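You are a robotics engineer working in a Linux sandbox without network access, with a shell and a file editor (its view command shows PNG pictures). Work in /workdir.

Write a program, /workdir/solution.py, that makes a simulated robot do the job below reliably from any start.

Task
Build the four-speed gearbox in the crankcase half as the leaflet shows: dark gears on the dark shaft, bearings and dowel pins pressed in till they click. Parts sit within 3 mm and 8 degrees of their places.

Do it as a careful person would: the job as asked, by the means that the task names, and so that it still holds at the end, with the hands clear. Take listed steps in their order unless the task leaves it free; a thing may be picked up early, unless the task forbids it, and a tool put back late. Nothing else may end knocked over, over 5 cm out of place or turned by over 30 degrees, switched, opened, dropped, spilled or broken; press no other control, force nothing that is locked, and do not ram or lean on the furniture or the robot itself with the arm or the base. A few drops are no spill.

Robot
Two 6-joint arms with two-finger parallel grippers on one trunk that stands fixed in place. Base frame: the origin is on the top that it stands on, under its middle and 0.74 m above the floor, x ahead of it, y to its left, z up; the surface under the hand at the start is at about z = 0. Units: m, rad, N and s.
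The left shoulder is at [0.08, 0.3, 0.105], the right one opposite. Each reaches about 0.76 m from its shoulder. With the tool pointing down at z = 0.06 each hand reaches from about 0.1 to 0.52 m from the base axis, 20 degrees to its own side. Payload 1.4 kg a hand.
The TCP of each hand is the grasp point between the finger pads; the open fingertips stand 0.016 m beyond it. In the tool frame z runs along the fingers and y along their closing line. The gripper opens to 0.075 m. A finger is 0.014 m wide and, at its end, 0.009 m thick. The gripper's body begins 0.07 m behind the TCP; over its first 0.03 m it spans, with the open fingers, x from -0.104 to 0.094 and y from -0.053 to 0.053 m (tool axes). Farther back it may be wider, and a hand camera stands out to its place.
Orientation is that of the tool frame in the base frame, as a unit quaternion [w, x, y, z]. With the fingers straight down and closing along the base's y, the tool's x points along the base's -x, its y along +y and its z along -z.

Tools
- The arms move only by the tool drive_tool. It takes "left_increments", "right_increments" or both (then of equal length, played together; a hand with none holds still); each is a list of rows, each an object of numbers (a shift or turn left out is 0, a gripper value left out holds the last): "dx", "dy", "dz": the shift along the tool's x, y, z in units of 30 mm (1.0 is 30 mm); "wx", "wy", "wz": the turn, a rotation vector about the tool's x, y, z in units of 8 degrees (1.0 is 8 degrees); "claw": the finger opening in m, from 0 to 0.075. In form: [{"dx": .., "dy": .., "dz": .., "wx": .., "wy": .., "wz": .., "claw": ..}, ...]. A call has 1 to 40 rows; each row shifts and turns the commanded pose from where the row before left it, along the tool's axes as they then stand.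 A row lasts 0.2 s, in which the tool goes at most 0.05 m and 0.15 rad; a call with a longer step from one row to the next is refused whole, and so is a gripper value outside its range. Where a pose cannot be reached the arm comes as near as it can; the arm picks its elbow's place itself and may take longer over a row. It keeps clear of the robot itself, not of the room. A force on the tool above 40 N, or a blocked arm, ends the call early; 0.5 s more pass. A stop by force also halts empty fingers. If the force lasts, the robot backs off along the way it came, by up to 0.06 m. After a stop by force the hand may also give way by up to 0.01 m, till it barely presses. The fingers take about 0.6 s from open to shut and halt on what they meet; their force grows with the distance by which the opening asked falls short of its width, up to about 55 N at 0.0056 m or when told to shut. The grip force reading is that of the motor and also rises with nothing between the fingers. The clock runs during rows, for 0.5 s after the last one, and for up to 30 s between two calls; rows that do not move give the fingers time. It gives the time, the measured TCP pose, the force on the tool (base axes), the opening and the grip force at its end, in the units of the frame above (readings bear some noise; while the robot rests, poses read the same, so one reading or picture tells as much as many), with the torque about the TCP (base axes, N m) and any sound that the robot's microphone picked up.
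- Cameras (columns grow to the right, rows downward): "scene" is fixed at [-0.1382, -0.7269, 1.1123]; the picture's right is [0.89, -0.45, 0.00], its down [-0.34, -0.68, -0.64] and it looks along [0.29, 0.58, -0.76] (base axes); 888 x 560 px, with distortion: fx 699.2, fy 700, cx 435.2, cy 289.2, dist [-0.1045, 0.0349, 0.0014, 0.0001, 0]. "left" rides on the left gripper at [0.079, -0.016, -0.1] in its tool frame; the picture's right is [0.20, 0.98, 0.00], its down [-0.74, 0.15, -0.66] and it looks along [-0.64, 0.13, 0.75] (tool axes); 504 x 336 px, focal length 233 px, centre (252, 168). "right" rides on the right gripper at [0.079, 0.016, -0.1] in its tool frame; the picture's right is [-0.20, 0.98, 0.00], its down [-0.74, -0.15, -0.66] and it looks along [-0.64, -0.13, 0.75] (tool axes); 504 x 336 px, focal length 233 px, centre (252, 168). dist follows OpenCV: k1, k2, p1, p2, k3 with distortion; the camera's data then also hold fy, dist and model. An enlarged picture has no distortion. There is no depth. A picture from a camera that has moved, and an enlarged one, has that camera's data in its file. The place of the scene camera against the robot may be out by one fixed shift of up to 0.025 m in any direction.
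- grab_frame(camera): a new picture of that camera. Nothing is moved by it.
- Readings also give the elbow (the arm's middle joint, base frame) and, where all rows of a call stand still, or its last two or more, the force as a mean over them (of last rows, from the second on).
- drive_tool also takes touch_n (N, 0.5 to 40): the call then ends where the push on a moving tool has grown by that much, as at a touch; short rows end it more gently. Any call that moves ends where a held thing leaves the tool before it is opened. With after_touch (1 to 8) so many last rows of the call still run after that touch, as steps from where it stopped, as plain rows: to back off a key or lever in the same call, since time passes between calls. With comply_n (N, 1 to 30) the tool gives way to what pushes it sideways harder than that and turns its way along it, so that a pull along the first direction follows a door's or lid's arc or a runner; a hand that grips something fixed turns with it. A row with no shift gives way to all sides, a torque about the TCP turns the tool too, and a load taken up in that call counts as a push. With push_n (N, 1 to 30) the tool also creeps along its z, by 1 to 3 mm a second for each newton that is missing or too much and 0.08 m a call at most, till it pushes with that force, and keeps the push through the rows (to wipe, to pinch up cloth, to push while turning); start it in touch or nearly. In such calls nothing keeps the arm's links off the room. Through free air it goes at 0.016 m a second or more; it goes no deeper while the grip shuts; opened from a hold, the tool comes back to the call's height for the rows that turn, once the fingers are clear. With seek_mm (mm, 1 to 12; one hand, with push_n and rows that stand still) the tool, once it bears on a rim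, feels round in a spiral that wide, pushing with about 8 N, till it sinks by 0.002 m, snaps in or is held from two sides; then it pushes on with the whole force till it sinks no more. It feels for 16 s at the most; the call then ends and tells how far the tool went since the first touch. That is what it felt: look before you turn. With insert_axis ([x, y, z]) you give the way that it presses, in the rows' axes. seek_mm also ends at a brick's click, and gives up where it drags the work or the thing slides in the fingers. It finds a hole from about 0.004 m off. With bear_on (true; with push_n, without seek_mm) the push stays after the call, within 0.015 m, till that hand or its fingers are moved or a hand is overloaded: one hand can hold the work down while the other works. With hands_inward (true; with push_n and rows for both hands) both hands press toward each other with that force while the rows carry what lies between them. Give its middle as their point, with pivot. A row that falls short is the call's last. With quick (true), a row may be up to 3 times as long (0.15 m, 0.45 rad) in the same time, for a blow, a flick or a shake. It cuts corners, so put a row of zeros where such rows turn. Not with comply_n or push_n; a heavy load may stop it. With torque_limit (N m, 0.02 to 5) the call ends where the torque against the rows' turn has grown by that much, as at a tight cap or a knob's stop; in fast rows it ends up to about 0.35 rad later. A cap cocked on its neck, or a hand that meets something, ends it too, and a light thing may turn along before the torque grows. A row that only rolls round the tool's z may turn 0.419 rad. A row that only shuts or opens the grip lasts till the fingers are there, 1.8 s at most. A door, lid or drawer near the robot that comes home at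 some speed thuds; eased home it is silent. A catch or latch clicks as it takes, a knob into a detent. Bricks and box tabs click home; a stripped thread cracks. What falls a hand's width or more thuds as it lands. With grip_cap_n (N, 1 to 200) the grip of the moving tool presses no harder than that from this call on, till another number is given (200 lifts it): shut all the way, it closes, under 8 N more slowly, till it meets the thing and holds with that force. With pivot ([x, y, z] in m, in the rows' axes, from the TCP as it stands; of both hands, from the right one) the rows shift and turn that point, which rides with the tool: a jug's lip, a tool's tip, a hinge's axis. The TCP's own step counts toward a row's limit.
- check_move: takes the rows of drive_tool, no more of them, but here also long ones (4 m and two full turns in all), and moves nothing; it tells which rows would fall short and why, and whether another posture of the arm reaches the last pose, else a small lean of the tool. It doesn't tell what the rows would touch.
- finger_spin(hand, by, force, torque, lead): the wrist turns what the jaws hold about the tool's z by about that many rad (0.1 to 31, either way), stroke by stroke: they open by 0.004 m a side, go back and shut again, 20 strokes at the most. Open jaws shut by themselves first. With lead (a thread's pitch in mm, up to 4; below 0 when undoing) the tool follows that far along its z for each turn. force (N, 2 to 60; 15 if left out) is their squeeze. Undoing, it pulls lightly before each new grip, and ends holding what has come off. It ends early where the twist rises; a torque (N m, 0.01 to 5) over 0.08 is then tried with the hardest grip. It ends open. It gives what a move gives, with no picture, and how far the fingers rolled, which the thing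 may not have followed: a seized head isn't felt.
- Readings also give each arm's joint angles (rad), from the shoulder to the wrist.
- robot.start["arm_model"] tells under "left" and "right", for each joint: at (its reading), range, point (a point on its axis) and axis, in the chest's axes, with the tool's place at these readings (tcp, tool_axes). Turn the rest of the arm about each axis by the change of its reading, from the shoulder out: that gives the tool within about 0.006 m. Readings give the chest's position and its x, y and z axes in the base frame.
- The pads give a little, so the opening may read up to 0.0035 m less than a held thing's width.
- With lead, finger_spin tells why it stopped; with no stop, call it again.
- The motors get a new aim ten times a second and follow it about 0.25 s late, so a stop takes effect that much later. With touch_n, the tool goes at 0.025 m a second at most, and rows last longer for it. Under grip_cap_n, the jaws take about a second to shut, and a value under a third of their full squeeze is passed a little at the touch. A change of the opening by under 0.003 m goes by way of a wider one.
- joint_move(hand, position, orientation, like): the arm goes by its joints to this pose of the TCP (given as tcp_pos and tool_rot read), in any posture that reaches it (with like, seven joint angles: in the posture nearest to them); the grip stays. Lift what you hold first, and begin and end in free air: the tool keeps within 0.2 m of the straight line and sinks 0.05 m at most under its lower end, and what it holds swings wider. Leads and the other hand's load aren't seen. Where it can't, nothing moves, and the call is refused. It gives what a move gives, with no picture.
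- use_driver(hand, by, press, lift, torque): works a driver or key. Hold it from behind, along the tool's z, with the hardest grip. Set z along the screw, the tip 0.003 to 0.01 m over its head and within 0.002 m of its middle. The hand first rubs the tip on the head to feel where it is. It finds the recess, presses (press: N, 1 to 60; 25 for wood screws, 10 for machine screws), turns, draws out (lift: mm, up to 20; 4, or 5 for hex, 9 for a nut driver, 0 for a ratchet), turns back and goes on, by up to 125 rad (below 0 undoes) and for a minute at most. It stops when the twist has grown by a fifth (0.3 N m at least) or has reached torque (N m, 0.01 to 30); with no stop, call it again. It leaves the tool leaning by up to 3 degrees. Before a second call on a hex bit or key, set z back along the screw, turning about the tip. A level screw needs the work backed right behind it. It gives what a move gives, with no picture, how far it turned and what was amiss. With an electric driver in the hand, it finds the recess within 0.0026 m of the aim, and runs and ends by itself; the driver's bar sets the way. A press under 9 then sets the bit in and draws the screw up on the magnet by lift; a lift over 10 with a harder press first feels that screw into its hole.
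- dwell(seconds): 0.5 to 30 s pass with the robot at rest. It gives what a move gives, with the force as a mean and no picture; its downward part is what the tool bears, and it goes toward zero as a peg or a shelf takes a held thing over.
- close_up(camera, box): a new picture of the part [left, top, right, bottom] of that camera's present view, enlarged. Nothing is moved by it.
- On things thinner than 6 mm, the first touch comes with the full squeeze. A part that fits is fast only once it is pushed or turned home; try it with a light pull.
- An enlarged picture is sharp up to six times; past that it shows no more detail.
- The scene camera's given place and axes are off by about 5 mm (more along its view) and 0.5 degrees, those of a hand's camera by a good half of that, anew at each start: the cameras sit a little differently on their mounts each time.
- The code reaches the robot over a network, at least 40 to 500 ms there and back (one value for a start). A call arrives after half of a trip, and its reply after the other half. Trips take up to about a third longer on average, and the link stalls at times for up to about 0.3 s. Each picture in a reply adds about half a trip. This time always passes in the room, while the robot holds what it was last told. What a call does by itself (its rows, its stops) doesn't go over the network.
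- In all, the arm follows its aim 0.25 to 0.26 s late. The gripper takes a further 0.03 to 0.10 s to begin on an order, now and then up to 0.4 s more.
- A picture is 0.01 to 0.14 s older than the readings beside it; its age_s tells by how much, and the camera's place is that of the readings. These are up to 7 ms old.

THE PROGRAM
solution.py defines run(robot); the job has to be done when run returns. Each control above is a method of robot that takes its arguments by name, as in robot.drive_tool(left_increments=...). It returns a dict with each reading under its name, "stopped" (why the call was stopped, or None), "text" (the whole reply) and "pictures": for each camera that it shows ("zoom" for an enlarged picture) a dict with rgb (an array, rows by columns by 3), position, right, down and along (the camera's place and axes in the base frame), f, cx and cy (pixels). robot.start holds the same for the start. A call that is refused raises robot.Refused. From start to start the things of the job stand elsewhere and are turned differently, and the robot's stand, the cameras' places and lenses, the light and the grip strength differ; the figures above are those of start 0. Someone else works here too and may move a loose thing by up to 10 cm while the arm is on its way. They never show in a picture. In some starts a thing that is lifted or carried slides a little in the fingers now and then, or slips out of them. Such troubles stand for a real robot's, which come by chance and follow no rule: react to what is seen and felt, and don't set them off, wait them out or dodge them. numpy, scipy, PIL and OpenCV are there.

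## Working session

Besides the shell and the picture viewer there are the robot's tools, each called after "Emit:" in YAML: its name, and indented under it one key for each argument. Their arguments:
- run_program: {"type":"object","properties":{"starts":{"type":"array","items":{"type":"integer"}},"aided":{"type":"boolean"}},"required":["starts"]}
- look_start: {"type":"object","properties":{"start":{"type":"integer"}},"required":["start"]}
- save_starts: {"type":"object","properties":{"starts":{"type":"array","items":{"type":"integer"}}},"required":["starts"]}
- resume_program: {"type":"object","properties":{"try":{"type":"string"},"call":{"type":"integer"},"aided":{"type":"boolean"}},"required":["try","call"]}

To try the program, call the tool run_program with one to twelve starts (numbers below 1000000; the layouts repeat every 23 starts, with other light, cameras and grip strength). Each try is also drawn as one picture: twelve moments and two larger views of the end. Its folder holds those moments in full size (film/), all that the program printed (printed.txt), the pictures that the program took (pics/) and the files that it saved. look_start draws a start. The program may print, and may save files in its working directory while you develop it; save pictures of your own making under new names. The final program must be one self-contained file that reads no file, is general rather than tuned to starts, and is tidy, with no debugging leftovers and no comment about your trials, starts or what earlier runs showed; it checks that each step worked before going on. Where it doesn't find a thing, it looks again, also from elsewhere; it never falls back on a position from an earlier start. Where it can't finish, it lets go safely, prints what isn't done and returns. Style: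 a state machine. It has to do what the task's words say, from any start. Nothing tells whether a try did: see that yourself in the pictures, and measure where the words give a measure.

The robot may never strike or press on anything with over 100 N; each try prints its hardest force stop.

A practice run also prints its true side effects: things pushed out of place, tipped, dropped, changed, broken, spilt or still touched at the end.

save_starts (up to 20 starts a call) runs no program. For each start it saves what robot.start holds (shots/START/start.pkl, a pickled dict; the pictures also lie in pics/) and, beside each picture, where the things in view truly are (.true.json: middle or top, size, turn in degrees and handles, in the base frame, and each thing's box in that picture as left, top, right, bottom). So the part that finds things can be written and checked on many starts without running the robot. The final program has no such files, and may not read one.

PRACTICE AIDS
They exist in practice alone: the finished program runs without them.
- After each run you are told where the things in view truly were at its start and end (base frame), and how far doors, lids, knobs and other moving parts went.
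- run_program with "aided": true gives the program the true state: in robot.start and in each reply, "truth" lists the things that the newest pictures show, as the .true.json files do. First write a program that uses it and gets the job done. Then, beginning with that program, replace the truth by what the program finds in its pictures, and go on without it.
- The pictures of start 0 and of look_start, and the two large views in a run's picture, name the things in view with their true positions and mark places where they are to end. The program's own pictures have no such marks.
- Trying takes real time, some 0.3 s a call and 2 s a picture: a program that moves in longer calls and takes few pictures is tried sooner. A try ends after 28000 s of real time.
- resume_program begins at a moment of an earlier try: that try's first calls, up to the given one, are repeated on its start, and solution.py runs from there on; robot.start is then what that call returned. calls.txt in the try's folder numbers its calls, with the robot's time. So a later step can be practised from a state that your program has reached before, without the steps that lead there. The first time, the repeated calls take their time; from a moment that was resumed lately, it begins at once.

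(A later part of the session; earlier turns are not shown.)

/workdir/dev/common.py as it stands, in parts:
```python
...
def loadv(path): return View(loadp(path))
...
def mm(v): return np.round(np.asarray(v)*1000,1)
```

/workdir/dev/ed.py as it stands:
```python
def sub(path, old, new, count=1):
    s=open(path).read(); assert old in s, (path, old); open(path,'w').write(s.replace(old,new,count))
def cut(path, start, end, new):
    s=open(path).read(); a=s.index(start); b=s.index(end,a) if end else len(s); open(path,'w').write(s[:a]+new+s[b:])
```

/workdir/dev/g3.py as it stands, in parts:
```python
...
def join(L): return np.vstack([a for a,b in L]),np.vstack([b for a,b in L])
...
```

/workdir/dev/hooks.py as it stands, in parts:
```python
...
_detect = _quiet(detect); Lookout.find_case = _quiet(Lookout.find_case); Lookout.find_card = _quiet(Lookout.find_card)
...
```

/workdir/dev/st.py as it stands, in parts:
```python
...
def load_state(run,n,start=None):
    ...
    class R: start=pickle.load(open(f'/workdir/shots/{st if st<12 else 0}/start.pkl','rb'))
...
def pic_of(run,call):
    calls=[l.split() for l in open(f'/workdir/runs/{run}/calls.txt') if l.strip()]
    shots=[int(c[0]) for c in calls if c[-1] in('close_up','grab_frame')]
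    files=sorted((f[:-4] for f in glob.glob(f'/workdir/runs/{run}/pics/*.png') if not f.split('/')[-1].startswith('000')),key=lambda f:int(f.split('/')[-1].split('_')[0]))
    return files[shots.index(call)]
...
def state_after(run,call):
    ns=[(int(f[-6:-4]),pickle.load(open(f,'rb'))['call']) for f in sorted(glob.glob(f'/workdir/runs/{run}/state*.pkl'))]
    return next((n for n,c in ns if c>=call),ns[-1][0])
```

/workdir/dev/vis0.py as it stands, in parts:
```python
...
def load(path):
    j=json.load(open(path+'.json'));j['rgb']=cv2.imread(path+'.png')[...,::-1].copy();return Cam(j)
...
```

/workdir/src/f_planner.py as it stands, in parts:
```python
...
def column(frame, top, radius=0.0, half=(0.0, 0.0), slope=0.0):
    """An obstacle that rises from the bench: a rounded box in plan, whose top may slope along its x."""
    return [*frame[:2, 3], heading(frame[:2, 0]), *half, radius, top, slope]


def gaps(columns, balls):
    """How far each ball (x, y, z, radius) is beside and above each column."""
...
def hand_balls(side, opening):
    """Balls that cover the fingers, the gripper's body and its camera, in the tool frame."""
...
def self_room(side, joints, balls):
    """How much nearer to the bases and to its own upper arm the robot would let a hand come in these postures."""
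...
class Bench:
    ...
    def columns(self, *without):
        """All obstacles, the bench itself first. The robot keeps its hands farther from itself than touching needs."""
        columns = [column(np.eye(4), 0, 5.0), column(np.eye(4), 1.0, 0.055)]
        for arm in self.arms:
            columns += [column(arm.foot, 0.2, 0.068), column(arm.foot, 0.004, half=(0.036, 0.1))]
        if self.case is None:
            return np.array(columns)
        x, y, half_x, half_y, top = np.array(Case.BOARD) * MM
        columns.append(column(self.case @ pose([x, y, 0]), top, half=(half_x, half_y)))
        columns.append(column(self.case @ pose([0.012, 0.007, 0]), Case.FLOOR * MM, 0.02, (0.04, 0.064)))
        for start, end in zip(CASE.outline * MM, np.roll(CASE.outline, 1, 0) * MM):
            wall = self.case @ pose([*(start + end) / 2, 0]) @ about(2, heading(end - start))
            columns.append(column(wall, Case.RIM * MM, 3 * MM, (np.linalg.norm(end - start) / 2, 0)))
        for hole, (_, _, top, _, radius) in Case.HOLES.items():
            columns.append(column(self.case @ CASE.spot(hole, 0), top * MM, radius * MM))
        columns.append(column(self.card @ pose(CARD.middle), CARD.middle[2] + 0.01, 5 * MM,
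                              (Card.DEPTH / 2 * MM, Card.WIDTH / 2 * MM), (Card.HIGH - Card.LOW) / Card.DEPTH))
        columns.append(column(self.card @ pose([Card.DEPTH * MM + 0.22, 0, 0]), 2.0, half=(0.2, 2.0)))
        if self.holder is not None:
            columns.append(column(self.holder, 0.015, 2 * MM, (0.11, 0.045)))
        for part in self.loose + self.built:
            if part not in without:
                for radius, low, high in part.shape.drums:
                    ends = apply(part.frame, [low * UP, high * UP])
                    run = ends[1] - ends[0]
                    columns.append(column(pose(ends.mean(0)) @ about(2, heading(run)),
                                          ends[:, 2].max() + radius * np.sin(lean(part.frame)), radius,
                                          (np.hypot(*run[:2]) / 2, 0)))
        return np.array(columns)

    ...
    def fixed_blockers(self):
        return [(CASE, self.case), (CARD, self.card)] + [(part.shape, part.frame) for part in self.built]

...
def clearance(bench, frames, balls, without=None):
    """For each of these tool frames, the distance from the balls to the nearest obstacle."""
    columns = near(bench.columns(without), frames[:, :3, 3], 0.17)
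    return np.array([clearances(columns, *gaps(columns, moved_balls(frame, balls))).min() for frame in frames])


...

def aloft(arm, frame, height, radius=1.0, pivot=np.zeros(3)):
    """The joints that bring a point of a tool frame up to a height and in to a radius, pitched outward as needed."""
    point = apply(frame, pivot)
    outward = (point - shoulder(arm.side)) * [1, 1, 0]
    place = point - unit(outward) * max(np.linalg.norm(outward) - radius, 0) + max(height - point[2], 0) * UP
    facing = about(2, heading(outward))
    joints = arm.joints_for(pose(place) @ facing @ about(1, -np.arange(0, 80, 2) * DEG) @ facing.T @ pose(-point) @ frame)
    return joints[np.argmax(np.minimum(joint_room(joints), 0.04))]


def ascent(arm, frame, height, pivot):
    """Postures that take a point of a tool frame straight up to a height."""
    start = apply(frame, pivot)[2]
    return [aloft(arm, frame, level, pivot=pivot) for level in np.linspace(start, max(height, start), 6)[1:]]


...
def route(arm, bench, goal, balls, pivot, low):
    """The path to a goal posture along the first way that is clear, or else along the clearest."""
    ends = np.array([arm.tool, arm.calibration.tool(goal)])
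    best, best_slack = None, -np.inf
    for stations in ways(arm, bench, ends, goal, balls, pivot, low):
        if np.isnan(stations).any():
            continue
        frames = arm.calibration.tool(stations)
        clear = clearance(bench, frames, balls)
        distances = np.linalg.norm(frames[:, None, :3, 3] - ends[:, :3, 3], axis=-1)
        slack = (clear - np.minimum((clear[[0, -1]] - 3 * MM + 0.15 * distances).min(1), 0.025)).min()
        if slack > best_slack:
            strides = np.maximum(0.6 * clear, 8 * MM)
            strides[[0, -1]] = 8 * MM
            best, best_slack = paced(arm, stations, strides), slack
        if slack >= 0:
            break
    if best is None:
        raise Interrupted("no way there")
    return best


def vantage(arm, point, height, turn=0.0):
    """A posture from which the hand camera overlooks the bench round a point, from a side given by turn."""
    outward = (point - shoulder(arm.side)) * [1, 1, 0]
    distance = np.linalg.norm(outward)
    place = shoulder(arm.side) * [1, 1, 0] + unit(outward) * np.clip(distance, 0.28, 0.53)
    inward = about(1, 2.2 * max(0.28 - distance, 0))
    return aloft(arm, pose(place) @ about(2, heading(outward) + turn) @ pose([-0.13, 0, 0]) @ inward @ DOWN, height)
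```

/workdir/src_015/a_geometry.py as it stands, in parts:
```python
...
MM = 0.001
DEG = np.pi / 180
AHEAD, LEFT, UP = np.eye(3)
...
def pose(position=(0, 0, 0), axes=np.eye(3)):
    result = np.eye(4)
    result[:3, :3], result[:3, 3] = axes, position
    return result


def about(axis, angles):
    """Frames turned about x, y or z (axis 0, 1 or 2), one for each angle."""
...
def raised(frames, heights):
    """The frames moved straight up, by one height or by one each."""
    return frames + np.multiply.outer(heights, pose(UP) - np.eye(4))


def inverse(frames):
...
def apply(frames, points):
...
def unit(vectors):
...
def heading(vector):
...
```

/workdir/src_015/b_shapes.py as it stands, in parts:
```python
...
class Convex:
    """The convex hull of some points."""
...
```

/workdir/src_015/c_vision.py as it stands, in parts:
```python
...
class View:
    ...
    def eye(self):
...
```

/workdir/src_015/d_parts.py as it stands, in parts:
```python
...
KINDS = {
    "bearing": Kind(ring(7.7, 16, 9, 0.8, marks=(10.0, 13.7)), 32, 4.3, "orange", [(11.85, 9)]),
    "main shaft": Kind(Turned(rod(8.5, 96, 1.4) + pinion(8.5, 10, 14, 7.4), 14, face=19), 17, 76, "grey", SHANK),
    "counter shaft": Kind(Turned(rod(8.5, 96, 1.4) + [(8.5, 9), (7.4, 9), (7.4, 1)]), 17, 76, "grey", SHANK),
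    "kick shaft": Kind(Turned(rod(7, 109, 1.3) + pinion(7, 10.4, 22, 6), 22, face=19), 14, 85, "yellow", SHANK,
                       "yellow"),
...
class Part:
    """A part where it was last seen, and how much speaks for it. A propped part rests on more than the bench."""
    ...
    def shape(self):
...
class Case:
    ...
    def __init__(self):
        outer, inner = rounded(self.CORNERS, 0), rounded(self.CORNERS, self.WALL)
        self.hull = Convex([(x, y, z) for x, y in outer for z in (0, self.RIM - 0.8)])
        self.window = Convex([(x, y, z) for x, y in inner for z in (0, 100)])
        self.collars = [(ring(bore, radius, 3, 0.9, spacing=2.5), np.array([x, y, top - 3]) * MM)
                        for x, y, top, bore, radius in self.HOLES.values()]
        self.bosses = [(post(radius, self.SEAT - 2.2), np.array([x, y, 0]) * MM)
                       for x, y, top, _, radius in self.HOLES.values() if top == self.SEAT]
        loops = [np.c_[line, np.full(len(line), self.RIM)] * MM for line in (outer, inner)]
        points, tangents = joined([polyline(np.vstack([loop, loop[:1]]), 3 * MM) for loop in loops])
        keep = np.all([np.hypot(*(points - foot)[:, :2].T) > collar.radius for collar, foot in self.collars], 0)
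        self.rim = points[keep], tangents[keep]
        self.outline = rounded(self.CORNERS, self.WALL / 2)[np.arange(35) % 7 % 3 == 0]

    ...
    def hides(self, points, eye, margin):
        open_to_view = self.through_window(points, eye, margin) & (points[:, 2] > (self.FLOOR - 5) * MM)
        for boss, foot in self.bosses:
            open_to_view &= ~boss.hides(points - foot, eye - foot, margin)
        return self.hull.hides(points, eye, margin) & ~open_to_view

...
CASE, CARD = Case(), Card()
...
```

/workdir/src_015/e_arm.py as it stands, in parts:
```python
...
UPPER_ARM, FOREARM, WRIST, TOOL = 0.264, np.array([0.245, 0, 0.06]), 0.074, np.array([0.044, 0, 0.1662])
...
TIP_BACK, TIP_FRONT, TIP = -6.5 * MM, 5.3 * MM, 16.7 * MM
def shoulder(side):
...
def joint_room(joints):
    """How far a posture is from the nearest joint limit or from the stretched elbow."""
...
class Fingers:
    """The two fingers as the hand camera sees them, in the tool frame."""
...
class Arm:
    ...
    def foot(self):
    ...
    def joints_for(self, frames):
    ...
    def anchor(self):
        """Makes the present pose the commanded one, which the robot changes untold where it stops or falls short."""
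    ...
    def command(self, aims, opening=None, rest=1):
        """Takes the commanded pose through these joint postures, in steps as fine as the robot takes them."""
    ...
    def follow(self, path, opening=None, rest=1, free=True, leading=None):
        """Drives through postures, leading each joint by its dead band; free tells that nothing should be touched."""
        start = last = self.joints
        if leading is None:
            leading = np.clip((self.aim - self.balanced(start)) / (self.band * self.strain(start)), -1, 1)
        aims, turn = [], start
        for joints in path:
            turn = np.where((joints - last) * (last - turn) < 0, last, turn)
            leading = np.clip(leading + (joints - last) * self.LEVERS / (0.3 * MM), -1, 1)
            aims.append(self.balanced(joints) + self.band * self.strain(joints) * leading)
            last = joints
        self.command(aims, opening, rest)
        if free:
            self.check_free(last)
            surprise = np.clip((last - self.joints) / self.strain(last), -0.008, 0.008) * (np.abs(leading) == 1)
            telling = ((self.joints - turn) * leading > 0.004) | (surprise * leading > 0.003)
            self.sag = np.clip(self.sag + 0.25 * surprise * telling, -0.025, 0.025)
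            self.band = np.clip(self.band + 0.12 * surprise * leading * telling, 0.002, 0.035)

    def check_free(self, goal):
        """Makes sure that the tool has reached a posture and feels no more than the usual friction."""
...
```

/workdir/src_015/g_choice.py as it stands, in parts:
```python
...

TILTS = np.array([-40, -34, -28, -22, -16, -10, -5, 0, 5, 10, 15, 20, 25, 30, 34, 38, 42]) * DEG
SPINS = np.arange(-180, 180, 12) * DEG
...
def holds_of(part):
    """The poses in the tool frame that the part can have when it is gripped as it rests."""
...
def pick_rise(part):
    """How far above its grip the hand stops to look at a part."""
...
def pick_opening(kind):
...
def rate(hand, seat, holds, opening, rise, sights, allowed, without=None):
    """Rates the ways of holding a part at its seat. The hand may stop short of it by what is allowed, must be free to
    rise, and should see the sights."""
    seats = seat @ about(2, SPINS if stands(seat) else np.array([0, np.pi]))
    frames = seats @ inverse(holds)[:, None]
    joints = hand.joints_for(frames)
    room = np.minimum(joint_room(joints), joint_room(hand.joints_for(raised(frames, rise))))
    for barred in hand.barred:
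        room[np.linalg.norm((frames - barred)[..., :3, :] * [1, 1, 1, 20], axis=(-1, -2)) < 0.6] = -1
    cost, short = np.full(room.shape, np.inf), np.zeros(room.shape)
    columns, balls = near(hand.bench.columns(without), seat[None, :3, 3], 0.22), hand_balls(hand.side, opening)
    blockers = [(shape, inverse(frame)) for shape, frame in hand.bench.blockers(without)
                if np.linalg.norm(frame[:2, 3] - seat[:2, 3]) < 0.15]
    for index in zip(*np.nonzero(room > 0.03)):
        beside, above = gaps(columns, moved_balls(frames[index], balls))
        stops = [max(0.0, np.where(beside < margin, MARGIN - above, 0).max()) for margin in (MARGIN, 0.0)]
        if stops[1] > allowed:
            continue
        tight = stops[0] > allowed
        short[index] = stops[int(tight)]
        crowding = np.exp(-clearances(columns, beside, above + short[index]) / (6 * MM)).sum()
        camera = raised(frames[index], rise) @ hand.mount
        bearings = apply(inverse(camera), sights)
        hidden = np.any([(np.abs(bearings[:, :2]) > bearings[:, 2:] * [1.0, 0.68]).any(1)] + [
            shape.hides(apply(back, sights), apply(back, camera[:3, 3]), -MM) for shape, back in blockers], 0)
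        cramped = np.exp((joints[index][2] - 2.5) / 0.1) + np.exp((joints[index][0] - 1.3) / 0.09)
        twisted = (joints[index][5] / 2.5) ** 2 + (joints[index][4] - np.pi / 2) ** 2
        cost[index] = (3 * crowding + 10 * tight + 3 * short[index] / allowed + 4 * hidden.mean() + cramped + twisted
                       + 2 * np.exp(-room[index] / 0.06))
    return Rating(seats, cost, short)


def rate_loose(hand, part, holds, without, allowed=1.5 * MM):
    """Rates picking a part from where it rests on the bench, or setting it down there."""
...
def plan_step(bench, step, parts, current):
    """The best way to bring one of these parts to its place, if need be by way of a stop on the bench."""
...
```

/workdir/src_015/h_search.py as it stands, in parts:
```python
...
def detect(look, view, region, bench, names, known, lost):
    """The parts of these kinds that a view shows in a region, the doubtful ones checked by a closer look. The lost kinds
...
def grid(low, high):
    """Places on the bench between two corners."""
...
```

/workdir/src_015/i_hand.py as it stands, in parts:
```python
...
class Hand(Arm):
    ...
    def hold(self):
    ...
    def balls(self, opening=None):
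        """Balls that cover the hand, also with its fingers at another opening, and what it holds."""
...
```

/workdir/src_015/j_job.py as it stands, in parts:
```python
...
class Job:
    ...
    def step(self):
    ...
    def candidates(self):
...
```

```bash
cd /workdir/dev; cat u1.py; python3 - <<'E'
from ed import *
P='/workdir/src/f_planner.py'
cut(P,'''        """All obstacles, the bench itself first.''','''        if self.case is None:''','''        """All obstacles, the bench itself first and then the robot's trunk and bases."""
        columns = [column(np.eye(4), 0, 5.0), column(np.eye(4), 1.0, 0.055)]
        for arm in self.arms:
            columns += [column(arm.foot, 0.2, 0.04), column(arm.foot, 0.004, half=(0.024, 0.09))]
''')
cut(P,'def aloft(','def ascent(','''def aloft(arm, frame, height, radius=1.0, pivot=np.zeros(3)):
    """The joints that bring a point of a tool frame up to a height and in to a radius. The tool is pitched outward as
    needed; near the base it swings about the wrist."""
    point = apply(frame, pivot)
    outward = (point - shoulder(arm.side)) * [1, 1, 0]
    place = point - unit(outward) * max(np.linalg.norm(outward) - radius, 0) + max(height - point[2], 0) * UP
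    facing = about(2, heading(outward))
    frames = pose(place) @ facing @ about(1, -np.arange(0, 80, 2) * DEG) @ facing.T @ pose(-point) @ frame
    wrists = (apply(frames, -TOOL) - shoulder(arm.side)) @ unit(outward)
    frames[:, :3, 3] += np.outer(np.maximum(min(wrists[0], 0.2) - wrists, 0), unit(outward))
    joints = arm.joints_for(frames)
    return joints[np.argmax(np.minimum(joint_room(joints), 0.04))]


''')
sub(P,'''        clear = clearance(bench, frames, balls)
''','''        clear = np.minimum(clearance(bench, frames, balls), self_room(arm.side, stations, balls) + 0.02)
''')
sub(P,'''        if slack > best_slack:
''','''        slack = min(slack, 0.3 * (joint_room(stations[1:]).min() + 0.01))
        if slack > best_slack:
''')
G='/workdir/src/g_choice.py'
sub(G,'[-40, -34, -28, -22, -16, -10, -5, 0, 5, 10, 15, 20, 25, 30, 34, 38, 42]','[-46, -40, -34, -28, -22, -16, -10, -5, 0, 5, 10, 15, 20, 25, 30, 34, 38, 42, 47, 52, 58]')
cut(G,'''    joints = hand.joints_for(frames)
    room =''','''    for barred in hand.barred''','''    joints, above_joints = hand.joints_for(frames), hand.joints_for(raised(frames, rise))
    room = np.minimum(joint_room(joints), joint_room(above_joints))
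''')
sub(G,'''        if stops[1] > allowed:
            continue
''','''        spare = self_room(hand.side, np.array([joints[index], above_joints[index]]), balls).min()
        if stops[1] > allowed or spare < -8 * MM:
            continue
''')
sub(G,'cramped = np.exp((joints[index][2] - 2.5) / 0.1) + np.exp','cramped = 5 * np.exp(-spare / (6 * MM)) + np.exp')
E
cat > w10.py <<'E'
from st import *
job=load_state('015_start9',6);b=job.bench;b.loose=[];h=job.hands[0];rng=np.random.default_rng(0)
park=np.array([-0.6,-0.3,1.1,1.5,np.pi/2,0]);over=vantage(h,apply(b.case,CASE.middle),0.18)
for i in range(40):
    r=rng.uniform(.085,.17);a=rng.uniform(-1.2,1.2);name=rng.choice(['red dark gear','dowel pin','kick shaft','shift drum','white bright gear'])
    part=Part(name,pose(h.foot[:3,3]*[1,1,0]+r*np.array([np.cos(a),np.sin(a),0])));b.loose=[part]
    if r*np.cos(a)<0.036+part.shape.radius and abs(r*np.sin(a))<0.1+part.shape.radius*.7: continue
    holds=holds_of(part);R=rate_loose(h,part,holds,part);tl=TILTS
    c=R.cost+((tl[:,None]-8*DEG)/(18*DEG))**2;k,s=np.unravel_index(c.argmin(),c.shape)
    out=f'{name:18s} r{r*1000:.0f} az{np.degrees(a):.0f} cost {c.min():.1f} tilt {np.degrees(tl[k]):.0f}'
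    if np.isfinite(c.min()):
        goal=h.joints_for(raised(R.frames[s]@inverse(holds[k]),pick_rise(part)));B=h.balls(pick_opening(part.kind))
        for q0,q1 in ((park,goal),(over,goal),(goal,over)):
            h.joints=q0;p=route(h,b,q1,B,TIP*UP,False)
            out+=f' | n{len(p)} jr{joint_room(p).min():.2f} self{self_room(1,p,B).min()*1000:.0f}'
        out+=f' end {self_room(1,goal,B)*1000:.0f}'
    print(out)
E
python3 w10.py
```

```text
from st import *
# re-run detection on recorded views
run=sys.argv[1];a,b=int(sys.argv[2]),int(sys.argv[3]);lost=set(eval(sys.argv[4])) if len(sys.argv)>4 else set()
for f in sorted(glob.glob(f'/workdir/runs/{run}/ov/*_detect.pkl')):
    c=int(f.split('/')[-1][:4])
    if not a<=c<=b: continue
    job=load_state(run,max(0,state_after(run,c)-(0 if not lost else 0)));bench=job.bench
    P,lo,hi,names=pickle.load(open(f,'rb'));v=loadv(pic_of(run,c));v.pose=P
    if lost: names=list(lost);bench.loose=[p for p in bench.loose if p.name not in lost]
    else: bench.loose=[]
    v.blockers=bench.fixed_blockers()
    if v.size[0]<600:
        hv=hand_view(job,run,c,arm_at(run,c),0.075);v.blockers+=[(Fingers(.075),P@inverse(job.hand.mount))]
    n=[0]
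    def look(p): n[0]+=1;return v
    t=time.time();r=detect(look,v,grid(lo,hi+.002),bench,names,set(KINDS),lost)
    print(c,len(names),f'{time.time()-t:.0f}s zooms {n[0]}',"; ".join(f"{q.name}{'' if q.standing else ' LYING'}{' PROPPED'*q.propped} {(q.place[:2]*1000).round()} {q.evidence:.0f}" for q in r),flush=True)
dowel pin          r139 az-32 cost 0.5 tilt 5 | n16 jr0.06 self37 | n10 jr0.05 self37 | n10 jr0.05 self40 end 37
red dark gear      r86 az43 cost 17.3 tilt -34 | n21 jr0.05 self-10 | n22 jr0.04 self-10 | n22 jr0.04 self-10 end -10
white bright gear  r163 az15 cost 2.0 tilt 10 | n13 jr0.08 self50 | n17 jr0.05 self50 | n17 jr0.05 self51 end 50
shift drum         r131 az60 cost 0.4 tilt 10 | n12 jr0.05 self32 | n13 jr0.05 self32 | n13 jr0.05 self33 end 32
dowel pin          r154 az-68 cost 0.6 tilt 5 | n19 jr0.07 self33 | n10 jr0.05 self33 | n10 jr0.05 self34 end 33
white bright gear  r88 az32 cost 14.2 tilt -34 | n18 jr0.05 self-2 | n24 jr0.04 self-2 | n24 jr0.04 self-2 end -2
red dark gear      r100 az50 cost 8.5 tilt -10 | n21 jr0.05 self-7 | n21 jr0.05 self-7 | n21 jr0.05 self-7 end -5
kick shaft         r110 az-11 cost 1.1 tilt 10 | n12 jr0.05 self26 | n12 jr0.04 self26 | n12 jr0.04 self29 end 26
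red dark gear      r87 az-52 cost 8.8 tilt -16 | n22 jr0.06 self-10 | n18 jr0.05 self-10 | n18 jr0.05 self-11 end -4
shift drum         r140 az16 cost 0.1 tilt 10 | n11 jr0.09 self47 | n16 jr0.05 self47 | n16 jr0.05 self49 end 47
white bright gear  r143 az21 cost 2.1 tilt 5 | n14 jr0.06 self32 | n19 jr0.05 self32 | n19 jr0.05 self34 end 32
white bright gear  r144 az-15 cost 2.1 tilt 5 | n14 jr0.06 self33 | n14 jr0.05 self33 | n14 jr0.05 self35 end 33
red dark gear      r146 az3 cost 2.1 tilt 5 | n14 jr0.07 self41 | n16 jr0.05 self41 | n16 jr0.05 self43 end 41
shift drum         r111 az-2 cost 0.8 tilt 0 | n12 jr0.05 self17 | n14 jr0.04 self17 | n14 jr0.04 self17 end 17
white bright gear  r164 az-20 cost 2.1 tilt 10 | n15 jr0.08 self48 | n12 jr0.05 self48 | n12 jr0.05 self50 end 48
shift drum         r134 az-24 cost 0.2 tilt 10 | n13 jr0.07 self38 | n10 jr0.05 self38 | n10 jr0.05 self40 end 38
kick shaft         r114 az-15 cost 1.0 tilt 10 | n12 jr0.06 self25 | n12 jr0.04 self25 | n12 jr0.04 self29 end 25
shift drum         r161 az-38 cost 0.1 tilt 10 | n14 jr0.08 self57 | n6 jr0.06 self57 | n6 jr0.05 self60 end 57
shift drum         r92 az46 cost 16.7 tilt -5 | n17 jr0.03 self-12 | n14 jr0.03 self-12 | n14 jr0.04 self-7 end -12
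shift drum         r152 az-36 cost 0.1 tilt 10 | n14 jr0.08 self50 | n6 jr0.06 self50 | n6 jr0.05 self54 end 50
white bright gear  r90 az-23 cost 4.6 tilt -10 | n19 jr0.06 self1 | n17 jr0.04 self2 | n17 jr0.04 self2 end 11
white bright gear  r98 az-7 cost 4.3 tilt -10 | n17 jr0.04 self4 | n21 jr0.05 self4 | n21 jr0.05 self4 end 8
white bright gear  r119 az-41 cost 2.6 tilt 0 | n17 jr0.06 self15 | n11 jr0.05 self15 | n11 jr0.05 self18 end 15
red dark gear      r134 az-28 cost 2.1 tilt 5 | n15 jr0.07 self24 | n12 jr0.05 self24 | n12 jr0.05 self26 end 24
shift drum         r142 az-41 cost 0.1 tilt 10 | n14 jr0.08 self51 | n7 jr0.06 self51 | n7 jr0.05 self53 end 51
white bright gear  r116 az-54 cost 2.7 tilt 5 | n20 jr0.06 self18 | n12 jr0.04 self18 | n12 jr0.04 self21 end 18
kick shaft         r138 az59 cost 0.4 tilt 10 | n13 jr0.08 self56 | n22 jr0.05 self56 | n22 jr0.05 self58 end 56
kick shaft         r166 az-0 cost 0.1 tilt 10 | n11 jr0.08 self66 | n12 jr0.05 self66 | n12 jr0.05 self68 end 66
dowel pin          r121 az17 cost 0.7 tilt 5 | n15 jr0.05 self22 | n19 jr0.04 self22 | n19 jr0.04 self25 end 22
white bright gear  r166 az-5 cost 2.0 tilt 10 | n14 jr0.08 self45 | n14 jr0.05 self45 | n14 jr0.05 self48 end 45
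kick shaft         r149 az-0 cost 0.2 tilt 10 | n11 jr0.08 self59 | n12 jr0.05 self59 | n12 jr0.05 self61 end 59
kick shaft         r152 az-12 cost 0.2 tilt 10 | n11 jr0.09 self59 | n10 jr0.05 self59 | n10 jr0.05 self61 end 59
white bright gear  r147 az29 cost 2.1 tilt 5 | n15 jr0.07 self39 | n20 jr0.05 self39 | n20 jr0.05 self41 end 39
white bright gear  r95 az31 cost 10.0 tilt -34 | n19 jr0.04 self4 | n23 jr0.04 self4 | n23 jr0.04 self4 end 4
white bright gear  r164 az64 cost 2.1 tilt 5 | n18 jr0.07 self33 | n25 jr0.05 self33 | n25 jr0.05 self33 end 33
red dark gear      r158 az66 cost 2.1 tilt 5 | n18 jr0.08 self30 | n25 jr0.05 self30 | n25 jr0.05 self31 end 30
kick shaft         r166 az-48 cost 0.2 tilt 10 | n14 jr0.08 self67 | n6 jr0.06 self67 | n6 jr0.05 self68 end 67
white bright gear  r161 az44 cost 2.1 tilt 5 | n15 jr0.08 self34 | n21 jr0.05 self34 | n21 jr0.05 self35 end 34
```

```bash
cd /workdir/dev; python3 - <<'E'
from ed import *
A='/workdir/src/e_arm.py'
sub(A,'''        self.command(aims, opening, rest)
        if free:
            self.check_free(last)
''','''        self.command(aims, opening, rest)
        if self_room(self.side, np.array(aims), hand_balls(self.side, self.opening)).min() < 4 * MM:
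            self.anchor()
        if free:
            self.check_free(last)
''')
E
cat > u1.py <<'E'
from st import *
import cProfile,pstats
# re-run detection on recorded views
run=sys.argv[1];a,b=int(sys.argv[2]),int(sys.argv[3]);prof=cProfile.Profile() if 'prof' in sys.argv else None
def recorded(run,c):
    P,lo,hi,names,lost,loose,built,truth,tool=pickle.load(open(f'/workdir/runs/{run}/ov/{c:04d}_detect.pkl','rb'))
    n=state_after(run,c);job=load_state(run,n);bench=job.bench
    bench.loose=[Part(*p) for p in loose];bench.built=[Part(*p) for p in built]
    v=loadv(pic_of(run,c));v.pose=P;v.blockers=bench.fixed_blockers()
    if v.size[0]<600: v.blockers+=[(Fingers(.075),tool)]
    return job,v,grid(lo,hi+.002),names,lost,truth
def show(r): return "; ".join(f"{q.name}{'' if q.standing else ' LYING'}{' PROPPED'*q.propped} {(q.place[:2]*1000).round()} {q.evidence:.0f}" for q in r)
if __name__=='__main__':
  for f in sorted(glob.glob(f'/workdir/runs/{run}/ov/*_detect.pkl')):
    c=int(f.split('/')[-1][:4])
    if not a<=c<=b: continue
    job,v,region,names,lost,truth=recorded(run,c);n=[0]
    def look(p): n[0]+=1;return v
    t=time.time()
    if prof: prof.enable()
    r=detect(look,v,region,job.bench,names,set(KINDS),lost)
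    if prof: prof.disable()
    print(c,len(names),lost,f'{time.time()-t:.1f}s zooms {n[0]}',show(r),flush=True)
  if prof: pstats.Stats(prof).sort_stats('cumtime').print_stats(28)
E
python3 u1.py 015_start8 6 9 prof | cut -c1-170 | grep -v "^$"
```

```text
6 15 set() 24.4s zooms 1 kick shaft [ 152. -544.] 161; shift drum [ 310. -700.] 144; bearing [ 228. -663.] 98; bronze bush [ 260. -575.] 90; spacer ring [ 302. -521.] 90;
8 15 set() 18.9s zooms 1 yellow bright gear [ 258. -163.] 217; blue dark gear [ 113. -113.] 161; bearing [ 194. -219.] 97; bronze bush [ 234. -471.] 95; dowel pin [ 346. 
         9741994 function calls in 43.247 seconds
   Ordered by: cumulative time
   List reduced from 258 to 28 due to restriction <28>
   ncalls  tottime  percall  cumtime  percall filename:lineno(function)
        2    0.003    0.002   43.252   21.626 /workdir/src/h_search.py:133(detect)
      256    0.013    0.000   28.899    0.113 /workdir/src/h_search.py:61(examine)
      256    0.040    0.000   27.546    0.108 /workdir/src/c_vision.py:217(locate)
      510    1.752    0.003   21.976    0.043 /workdir/src/c_vision.py:146(refine)
       30    0.005    0.000   14.333    0.478 /workdir/src/h_search.py:115(suspects)
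     1111    5.688    0.005   12.227    0.011 /workdir/src/c_vision.py:180(slide)
     2161    0.125    0.000    9.557    0.004 /workdir/src/c_vision.py:106(visible_edges)
       30    0.022    0.001    8.333    0.278 /workdir/src/h_search.py:106(outline_suspects)
     2897    1.348    0.000    6.870    0.002 /workdir/src/b_shapes.py:74(edges)
     3759    0.115    0.000    5.558    0.001 /workdir/src/c_vision.py:52(sees)
     4080    2.444    0.001    5.323    0.001 /workdir/src/c_vision.py:119(nearest_edges)
       30    0.043    0.001    4.972    0.166 /workdir/src/h_search.py:91(tint_suspects)
       60    0.014    0.000    4.444    0.074 /workdir/src/h_search.py:86(in_view)
    32034    1.231    0.000    4.201    0.000 /workdir/src/c_vision.py:32(project)
   205961    2.910    0.000    3.771    0.000 /workdir/src/a_geometry.py:51(apply)
        2    0.001    0.000    3.585    1.793 /workdir/src/h_search.py:148(confirmed)
     3759    0.269    0.000    3.471    0.001 /workdir/src/d_parts.py:188(hides)
       96    0.017    0.000    3.242    0.034 /workdir/src/h_search.py:158(distinct)
     3964    0.032    0.000    3.223    0.001 {built-in method builtins.all}
    69178    0.352    0.000    3.193    0.000 /workdir/src/h_search.py:162(<genexpr>)
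    19269    2.283    0.000    2.983    0.000 /workdir/src/b_shapes.py:93(hides)
    48375    0.162    0.000    2.722    0.000 /workdir/src/a_geometry.py:47(inverse)
   208381    2.655    0.000    2.655    0.000 {method 'reduce' of 'numpy.ufunc' objects}
     1080    0.344    0.000    2.567    0.002 /workdir/src/h_search.py:19(tint_scores)
     4590    0.094    0.000    2.168    0.000 /workdir/src/a_geometry.py:62(twist_between)
     5191    0.185    0.000    2.164    0.000 /workdir/src/c_vision.py:113(image_edges)
```

```bash
cd /workdir/dev; cat pv.py; sed -n 732,750p ../runs/015_start8/log.txt | cut -c1-200; python3 - <<'E'
from st import *
ims=[cv2.imread(pic_of('015_start8',c)+'.png') for c in (642,643,656,690)]
cv2.imwrite('a.png',np.vstack([np.hstack([cv2.resize(i,(756,504),interpolation=cv2.INTER_CUBIC) for i in ims[k:k+2]]) for k in (0,2)]))
E
```

```text
from st import *
run=sys.argv[1];ims=[]
for c in sys.argv[2:]:
    im=cv2.resize(cv2.imread(pic_of(run,int(c))+'.png'),(600,400));cv2.putText(im,c,(3,14),0,.5,(0,255,0),1);ims.append(im)
mont(ims,min(3,len(ims)),'/workdir/dev/a.png')
 635 1084.3 CHOOSE ('dowel pin', 'far pin')
 635 1084.3   plan right relay [228.   1.   0.] True cost 24.0 tilt -10.0 spin -132.0 from [ 275.8 -330.8] 
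 635 1084.3 APPROACH 
 639 1101.0   fit dowel pin q0.43 n119 d [-3.2 -2.7 -7.2] [-0.1 -0.8 11.7] at [ 272.5 -333.5   -7.2] z [-0.8  0.2]
 639 1101.0    
 639 1101.0 SEARCH 
 643 1109.1   detect 642 1 25s dowel pin PROPPED [ 277. -329.] 32
 643 1109.1   lost dowel pin []
 643 1109.1   case [ 348.4 -289.     0. ] card [ 528.2 -283.1    0. ] missing []
 643 1109.1    dowel pin PROPPED [ 277. -329.] 32
 643 1109.1 CHOOSE ('dowel pin', 'far pin')
 643 1109.1   plan right relay [228.   1.   0.] True cost 25.5 tilt -10.0 spin -132.0 from [ 277.3 -329.3] 
 643 1109.1 APPROACH 
 646 1130.0   fit Case q0.94 n106 d [-0.2  0.   2.5] [ 0.4  0.2 -0.2] at [ 348.2 -288.9    2.5] z [ 0.2 -0.4]
 647 1130.0   fit dowel pin q0.63 n117 d [-11.6  -8.3 -14.6] [-9.4  7.5 16.8] at [ 265.5 -337.6  -17.1] z [8.2 9.4]
 648 1130.0    
 648 1130.0 GRASP 
 649 1133.0   EXC Interrupted('something holds the hand back') ['grasp:2135', 'line:2578', 'line:975', 'follow:2588', 'follow:955', 'check_free:966']
 649 1133.0 RECOVER 
```

View /workdir/dev/a.png

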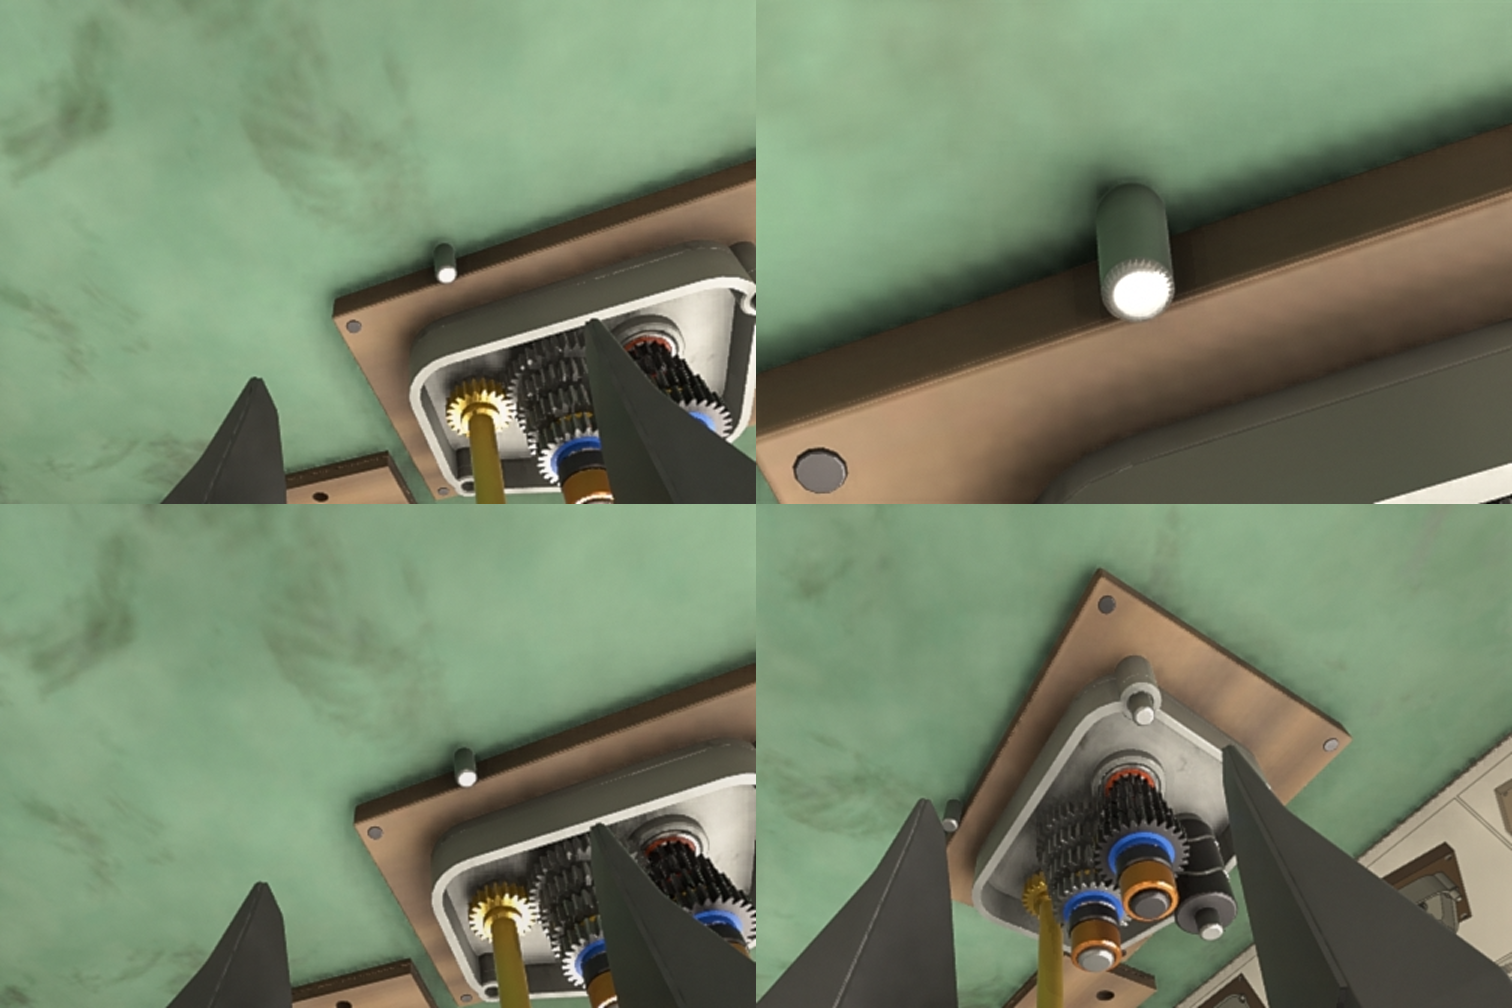

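```bash
cd /workdir/dev; python3 - <<'E'
from st import *
for s in range(12):
    job=load_state(f'015_start{s}',0);b=job.bench;out=[]
    for p in b.loose:
        if p.in_holder: continue
        C=b.columns(p)[6:];g=gaps(C,np.r_[p.place,p.shape.radius][None])[0][0];k=g.argmin()
        if g[k]<0.022: out.append(f"{p.name}:{g[k]*1000:.0f}(top {C[k,6]*1000:.0f})")
    print(s,round(np.degrees(heading(b.case[:2,0])),1),*out)
job=load_state('015_start8',18);b=job.bench;p=job.candidates()[0];h=job.hands[1];holds=holds_of(p)
for dx in (0,.0015):
    p.frame[0,3]+=dx;r=rate_loose(h,p,holds,p);print(mm(p.place),[(round(np.degrees(t)),round(np.degrees(SPINS[c.argmin()])),round(c.min(),1)) for t,c in zip(TILTS,r.cost) if np.isfinite(c.min())])
E
```

```text
0 -0.2 bearing:16(top 19) shift drum:21(top 152)
1 0.2 blue bright gear:21(top 152)
2 -0.5 yellow bright gear:20(top 152) spacer ring:14(top 19)
3 0.2 red dark gear:19(top 152) yellow dark gear:16(top 19)
4 -0.1 bronze bush:22(top 2000)
5 -0.3 bearing:19(top 152) shift drum:20(top 152)
6 -0.1 yellow dark gear:21(top 19)
7 0.0 yellow bright gear:15(top 152) yellow dark gear:16(top 152) shift drum:1(top 19)
8 -0.2 yellow bright gear:2(top 19) yellow dark gear:17(top 152) spacer ring:20(top 19) dowel pin:1(top 19)
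9 -0.1 red bright gear:5(top 152) spacer ring:8(top 19) dowel pin:8(top 152)
10 -0.1 kick shaft:21(top 19)
11 -0.3 red bright gear:12(top 152)
[ 275.8 -330.8    0. ] [(-40, -156, np.float64(16.7)), (-34, -144, np.float64(17.2)), (-28, -144, np.float64(17.2)), (-22, -144, np.float64(17.3)), (-16, -144, np.float64(17.9)), (-10, -132, np.float64(19.0)), (-5, -132, np.float64(20.2)), (0, -132, np.float64(25.2)), (30, 0, np.float64(19.6)), (34, 0, np.float64(17.0)), (38, 0, np.float64(7.0)), (42, 0, np.float64(5.3)), (47, 0, np.float64(4.2)), (52, 0, np.float64(3.9)), (58, 0, np.float64(11.3))]
[ 277.3 -330.8    0. ] [(-40, -156, np.float64(17.2)), (-34, -144, np.float64(18.0)), (-28, -144, np.float64(18.0)), (-22, -144, np.float64(18.1)), (-16, -144, np.float64(18.8)), (-10, -132, np.float64(20.2)), (-5, -132, np.float64(21.5)), (30, 0, np.float64(21.2)), (34, 0, np.float64(17.9)), (38, 0, np.float64(16.2)), (42, 0, np.float64(15.5)), (47, 0, np.float64(14.9)), (52, 0, np.float64(14.5)), (58, 12, np.float64(19.2))]
```

```bash
cd /workdir/dev; python3 - <<'E'
from ed import *
P='/workdir/src/f_planner.py'
sub(P,'column(arm.foot, 0.004, half=(0.024, 0.09))','column(arm.foot, 0.004, 0.01, (0.014, 0.08))')
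sub(P,'top, half=(half_x, half_y)))','top, 2 * MM, (half_x - 2 * MM, half_y - 2 * MM)))')
sub(P,'2.0, half=(0.2, 2.0)))','2.0, 0.2, (0, 2.0)))')
D='/workdir/src/d_parts.py'
sub(D,'''        self.window = Convex(''','''        x, y, half_x, half_y, top = self.BOARD
        self.board = Convex(list(product((x - half_x, x + half_x), (y - half_y, y + half_y), (-1, top - 1))))
        self.window = Convex(''')
sub(D,'''        return self.hull.hides(points, eye, margin) & ~open_to_view''','''        return self.hull.hides(points, eye, margin) & ~open_to_view | self.board.hides(points, eye, margin)''')
E
cat > w11.py <<'E'
from st import *
rng=np.random.default_rng(int(sys.argv[1]))
for i in range(int(sys.argv[2])):
    s=rng.choice([1,4,3,7,11]);n=rng.choice([0,4,5,6,12,14,16,17,17,18,18] if s!=11 else [0,4,5,6,12,14,16]);job=load_state(f'015_start{s}',n);b=job.bench
    name=job.step.kind;part=Part(name,np.eye(4));b.loose=[p for p in b.loose if p.name!=name]
    G=grid((0.1,b.case[1,3]-0.42),(0.66,b.case[1,3]+0.42)).reshape(-1,3)+rng.uniform(0,.004,3)*[1,1,0]
    C=b.columns()[6:];g=gaps(C,np.c_[G,np.full(len(G),part.shape.radius)])[0];k=g.argmin(1);g=g.min(1)
    own=np.array([p.place for p in b.loose if not p.in_holder]+[np.ones(3)*9])
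    ok=(g>0.0005)&(g<0.003)&(np.linalg.norm(G[:,None]-own,axis=-1).min(1)>0.055)&(np.min([np.linalg.norm(G-h.foot[:3,3]*[1,1,0],axis=1) for h in job.hands],0)<0.63)&(C[k,6]<1)&((k==0)|(rng.uniform()<0.5))
    j=rng.choice(np.nonzero(ok)[0]);part.frame=pose(G[j]);b.loose.append(part)
    t=time.time();p=plan_step(b,job.step,[part],None)
    print(s,n,name,mm(G[j]-b.case[:3,3])[:2],'top',round(C[k[j],6]*1000),f'cost {p.cost:.1f}',p.hand.name,'relay' if p.stop else '',np.degrees(np.arctan2(-p.hold[0,2],-p.hold[2,2])).round(),np.degrees(heading(p.spin[:2,0])).round(),f'{time.time()-t:.0f}s',flush=True)
E
(python3 w11.py 1 45 > /tmp/o1.txt &  python3 w11.py 2 45 > /tmp/o2.txt; wait); cat /tmp/o1.txt /tmp/o2.txt | awk '{for(i=1;i<=NF;i++) if($i=="cost" && ($(i+1)=="inf" || $(i+1)>11)) print}'; cat /tmp/o1.txt /tmp/o2.txt | wc -l
```

```text
11 6 red dark gear [285.8 247.2] top 152 cost inf left  -46.0 -180.0 9s
1 12 spacer ring [   6.2 -119. ] top 19 cost 14.9 right  34.0 84.0 20s
4 17 dowel pin [  34.2 -109.9] top 19 cost 23.4 right relay 42.0 96.0 17s
3 17 dowel pin [ 14.2 123.7] top 19 cost 22.2 left relay 42.0 -84.0 13s
4 18 dowel pin [ 164.3 -118. ] top 152 cost inf left  -46.0 -180.0 15s
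11 0 bearing [-84.4  64.8] top 19 cost 13.2 right  25.0 0.0 14s
3 0 bearing [-84.8  87.4] top 19 cost 13.7 right  25.0 0.0 15s
3 18 dowel pin [103.1  35.5] top 19 cost 20.7 right relay -5.0 0.0 11s
7 18 dowel pin [ 143.2 -179.7] top 15 cost 12.2 right  20.0 0.0 10s
1 17 dowel pin [ -56.  -110.3] top 19 cost 12.6 left  10.0 -96.0 15s
3 18 dowel pin [ 210.7 -226.5] top 152 cost inf left  -46.0 -180.0 7s
1 18 dowel pin [  52.5 -108.8] top 19 cost 23.0 right relay 42.0 96.0 13s
3 18 dowel pin [ -24.3 -110.4] top 19 cost 19.4 right relay -40.0 -96.0 8s
11 0 bearing [ 167.4 -287.2] top 15 cost 16.1 right relay 42.0 0.0 10s
11 12 spacer ring [  32.4 -117.5] top 19 cost inf left  -46.0 -180.0 9s
7 17 dowel pin [-73.5 -74.5] top 19 cost 16.4 right relay 47.0 0.0 10s
3 17 dowel pin [-72.6 -55.9] top 19 cost 16.7 right relay 42.0 0.0 13s
4 18 dowel pin [-73.6  41.8] top 19 cost 17.2 left relay 42.0 0.0 15s
3 18 dowel pin [ 27.9 124.7] top 19 cost 15.9 left relay 42.0 -84.0 9s
7 18 dowel pin [ 144.5 -211.8] top 15 cost 11.9 right  20.0 0.0 8s
7 14 bronze bush [109.7 -12.2] top 19 cost 14.8 right relay 0.0 0.0 7s
7 17 dowel pin [ 63.7 124.1] top 19 cost 20.9 right relay 5.0 96.0 10s
7 18 dowel pin [ -31.9 -110.9] top 19 cost 19.8 right relay -40.0 -96.0 10s
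7 18 dowel pin [-73.  -62.7] top 19 cost 16.8 right relay 47.0 0.0 11s
3 18 dowel pin [-73.6 -38.4] top 19 cost 17.1 right relay 47.0 0.0 10s
1 17 dowel pin [  38.7 -109.9] top 19 cost 22.5 left relay 5.0 -96.0 18s
1 14 bronze bush [-80.8 -40.4] top 19 cost 25.5 left relay 25.0 0.0 17s
7 18 dowel pin [250.3 235.1] top 152 cost inf left  -46.0 -180.0 9s
1 17 dowel pin [ 102.8 -125.9] top 15 cost 12.9 left  25.0 -108.0 18s
11 4 white bright gear [208.7 263.9] top 152 cost 17.6 right  -16.0 132.0 8s
11 14 bronze bush [-80.3  89.6] top 19 cost 15.4 right  30.0 0.0 8s
1 18 dowel pin [-74.5  71.5] top 19 cost 16.7 left relay 42.0 0.0 15s
4 17 dowel pin [102.6 -70.1] top 19 cost 12.8 left  10.0 0.0 12s
1 18 dowel pin [ 248.2 -237. ] top 152 cost inf left  -46.0 -180.0 13s
1 14 bronze bush [-79.9  54. ] top 19 cost 15.6 right relay -10.0 -180.0 15s
7 0 bearing [ 271.1 -221.1] top 152 cost inf left  -46.0 -180.0 10s
4 18 dowel pin [-47.8 124.7] top 19 cost 17.3 left relay 42.0 -84.0 16s
90
```

```bash
cd /workdir; for d in runs/01[0-5]_start*; do [ -f $d/log.txt ] && awk -v d=$(basename $d) '/CHOOSE \(/{step=$4" "$5" "$6" "$7} /TEST DROP/{td=1} /route/{r=$0} /slipped out|leaves|left the/{if(!td && $0~/EXC/){print d, step, $1, $2; w=1}; td=0} / lost /{if(w){print "      ", $0; w=0}}' $d/log.txt; done | cut -c1-170; grep -h -B3 -A2 "slipped out" runs/015_start11/log.txt | cut -c1-220
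```

```text
010_start2 ('white bright gear', 'counter') 195 326.5
012_start0 ('yellow dark gear', 'main') 398 663.6
012_start0 ('yellow dark gear', 'main') 413 687.9
012_start4 ('red bright gear', 'counter') 311 585.1
012_start4 ('shift drum', 'drum')  602 1123.3
014_start1 ('bearing', 'main')   84 270.0
014_start11 ('bearing', 'main')   65 244.9
014_start2 ('blue dark gear', 'main') 363 629.1
014_start6 ('yellow bright gear', 'counter') 291 523.3
014_start6 ('bronze bush', 'main')  464 785.1
015_start11 ('bearing', 'counter')   105 318.2
        111  326.2   lost bearing ['[ 186. -403.    5.] tilt 0']
015_start11 ('bronze bush', 'main')  548 1079.5
        555 1088.0   lost bronze bush ['[ 360. -644.    7.] tilt 0', '[ 361. -570.    7.] tilt 0']
 542 1071.9   centre True 0 [0.6 0.6] h 1.5
 544 1073.5   fit bronze bush q0.81 n147 d [-1.4 -0.5 -0.3] [ 0.1 -0.  -6.6] at [ 351.4 -631.9   -0.3] z [ 0.  -0.1]
 546 1076.5   centre True 2 [0.6 0.5] h 0.2
 548 1079.5   EXC Interrupted('the part has slipped out') ['grasp:2147', 'rise:1791', 'follow:2588', 'follow:953', 'command:937', 'send:1768']
 548 1079.5 RECOVER 
 549 1080.4     . drive r 1  p [ 359.  -646.    42.4] F [-0.3 -0.5 -0.5] w 0.0 39.6 stopped in row 1 (right hand): the held thing left the tool; the commanded pose is now the measured one {'stopped in row 1 (right hand)'
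```

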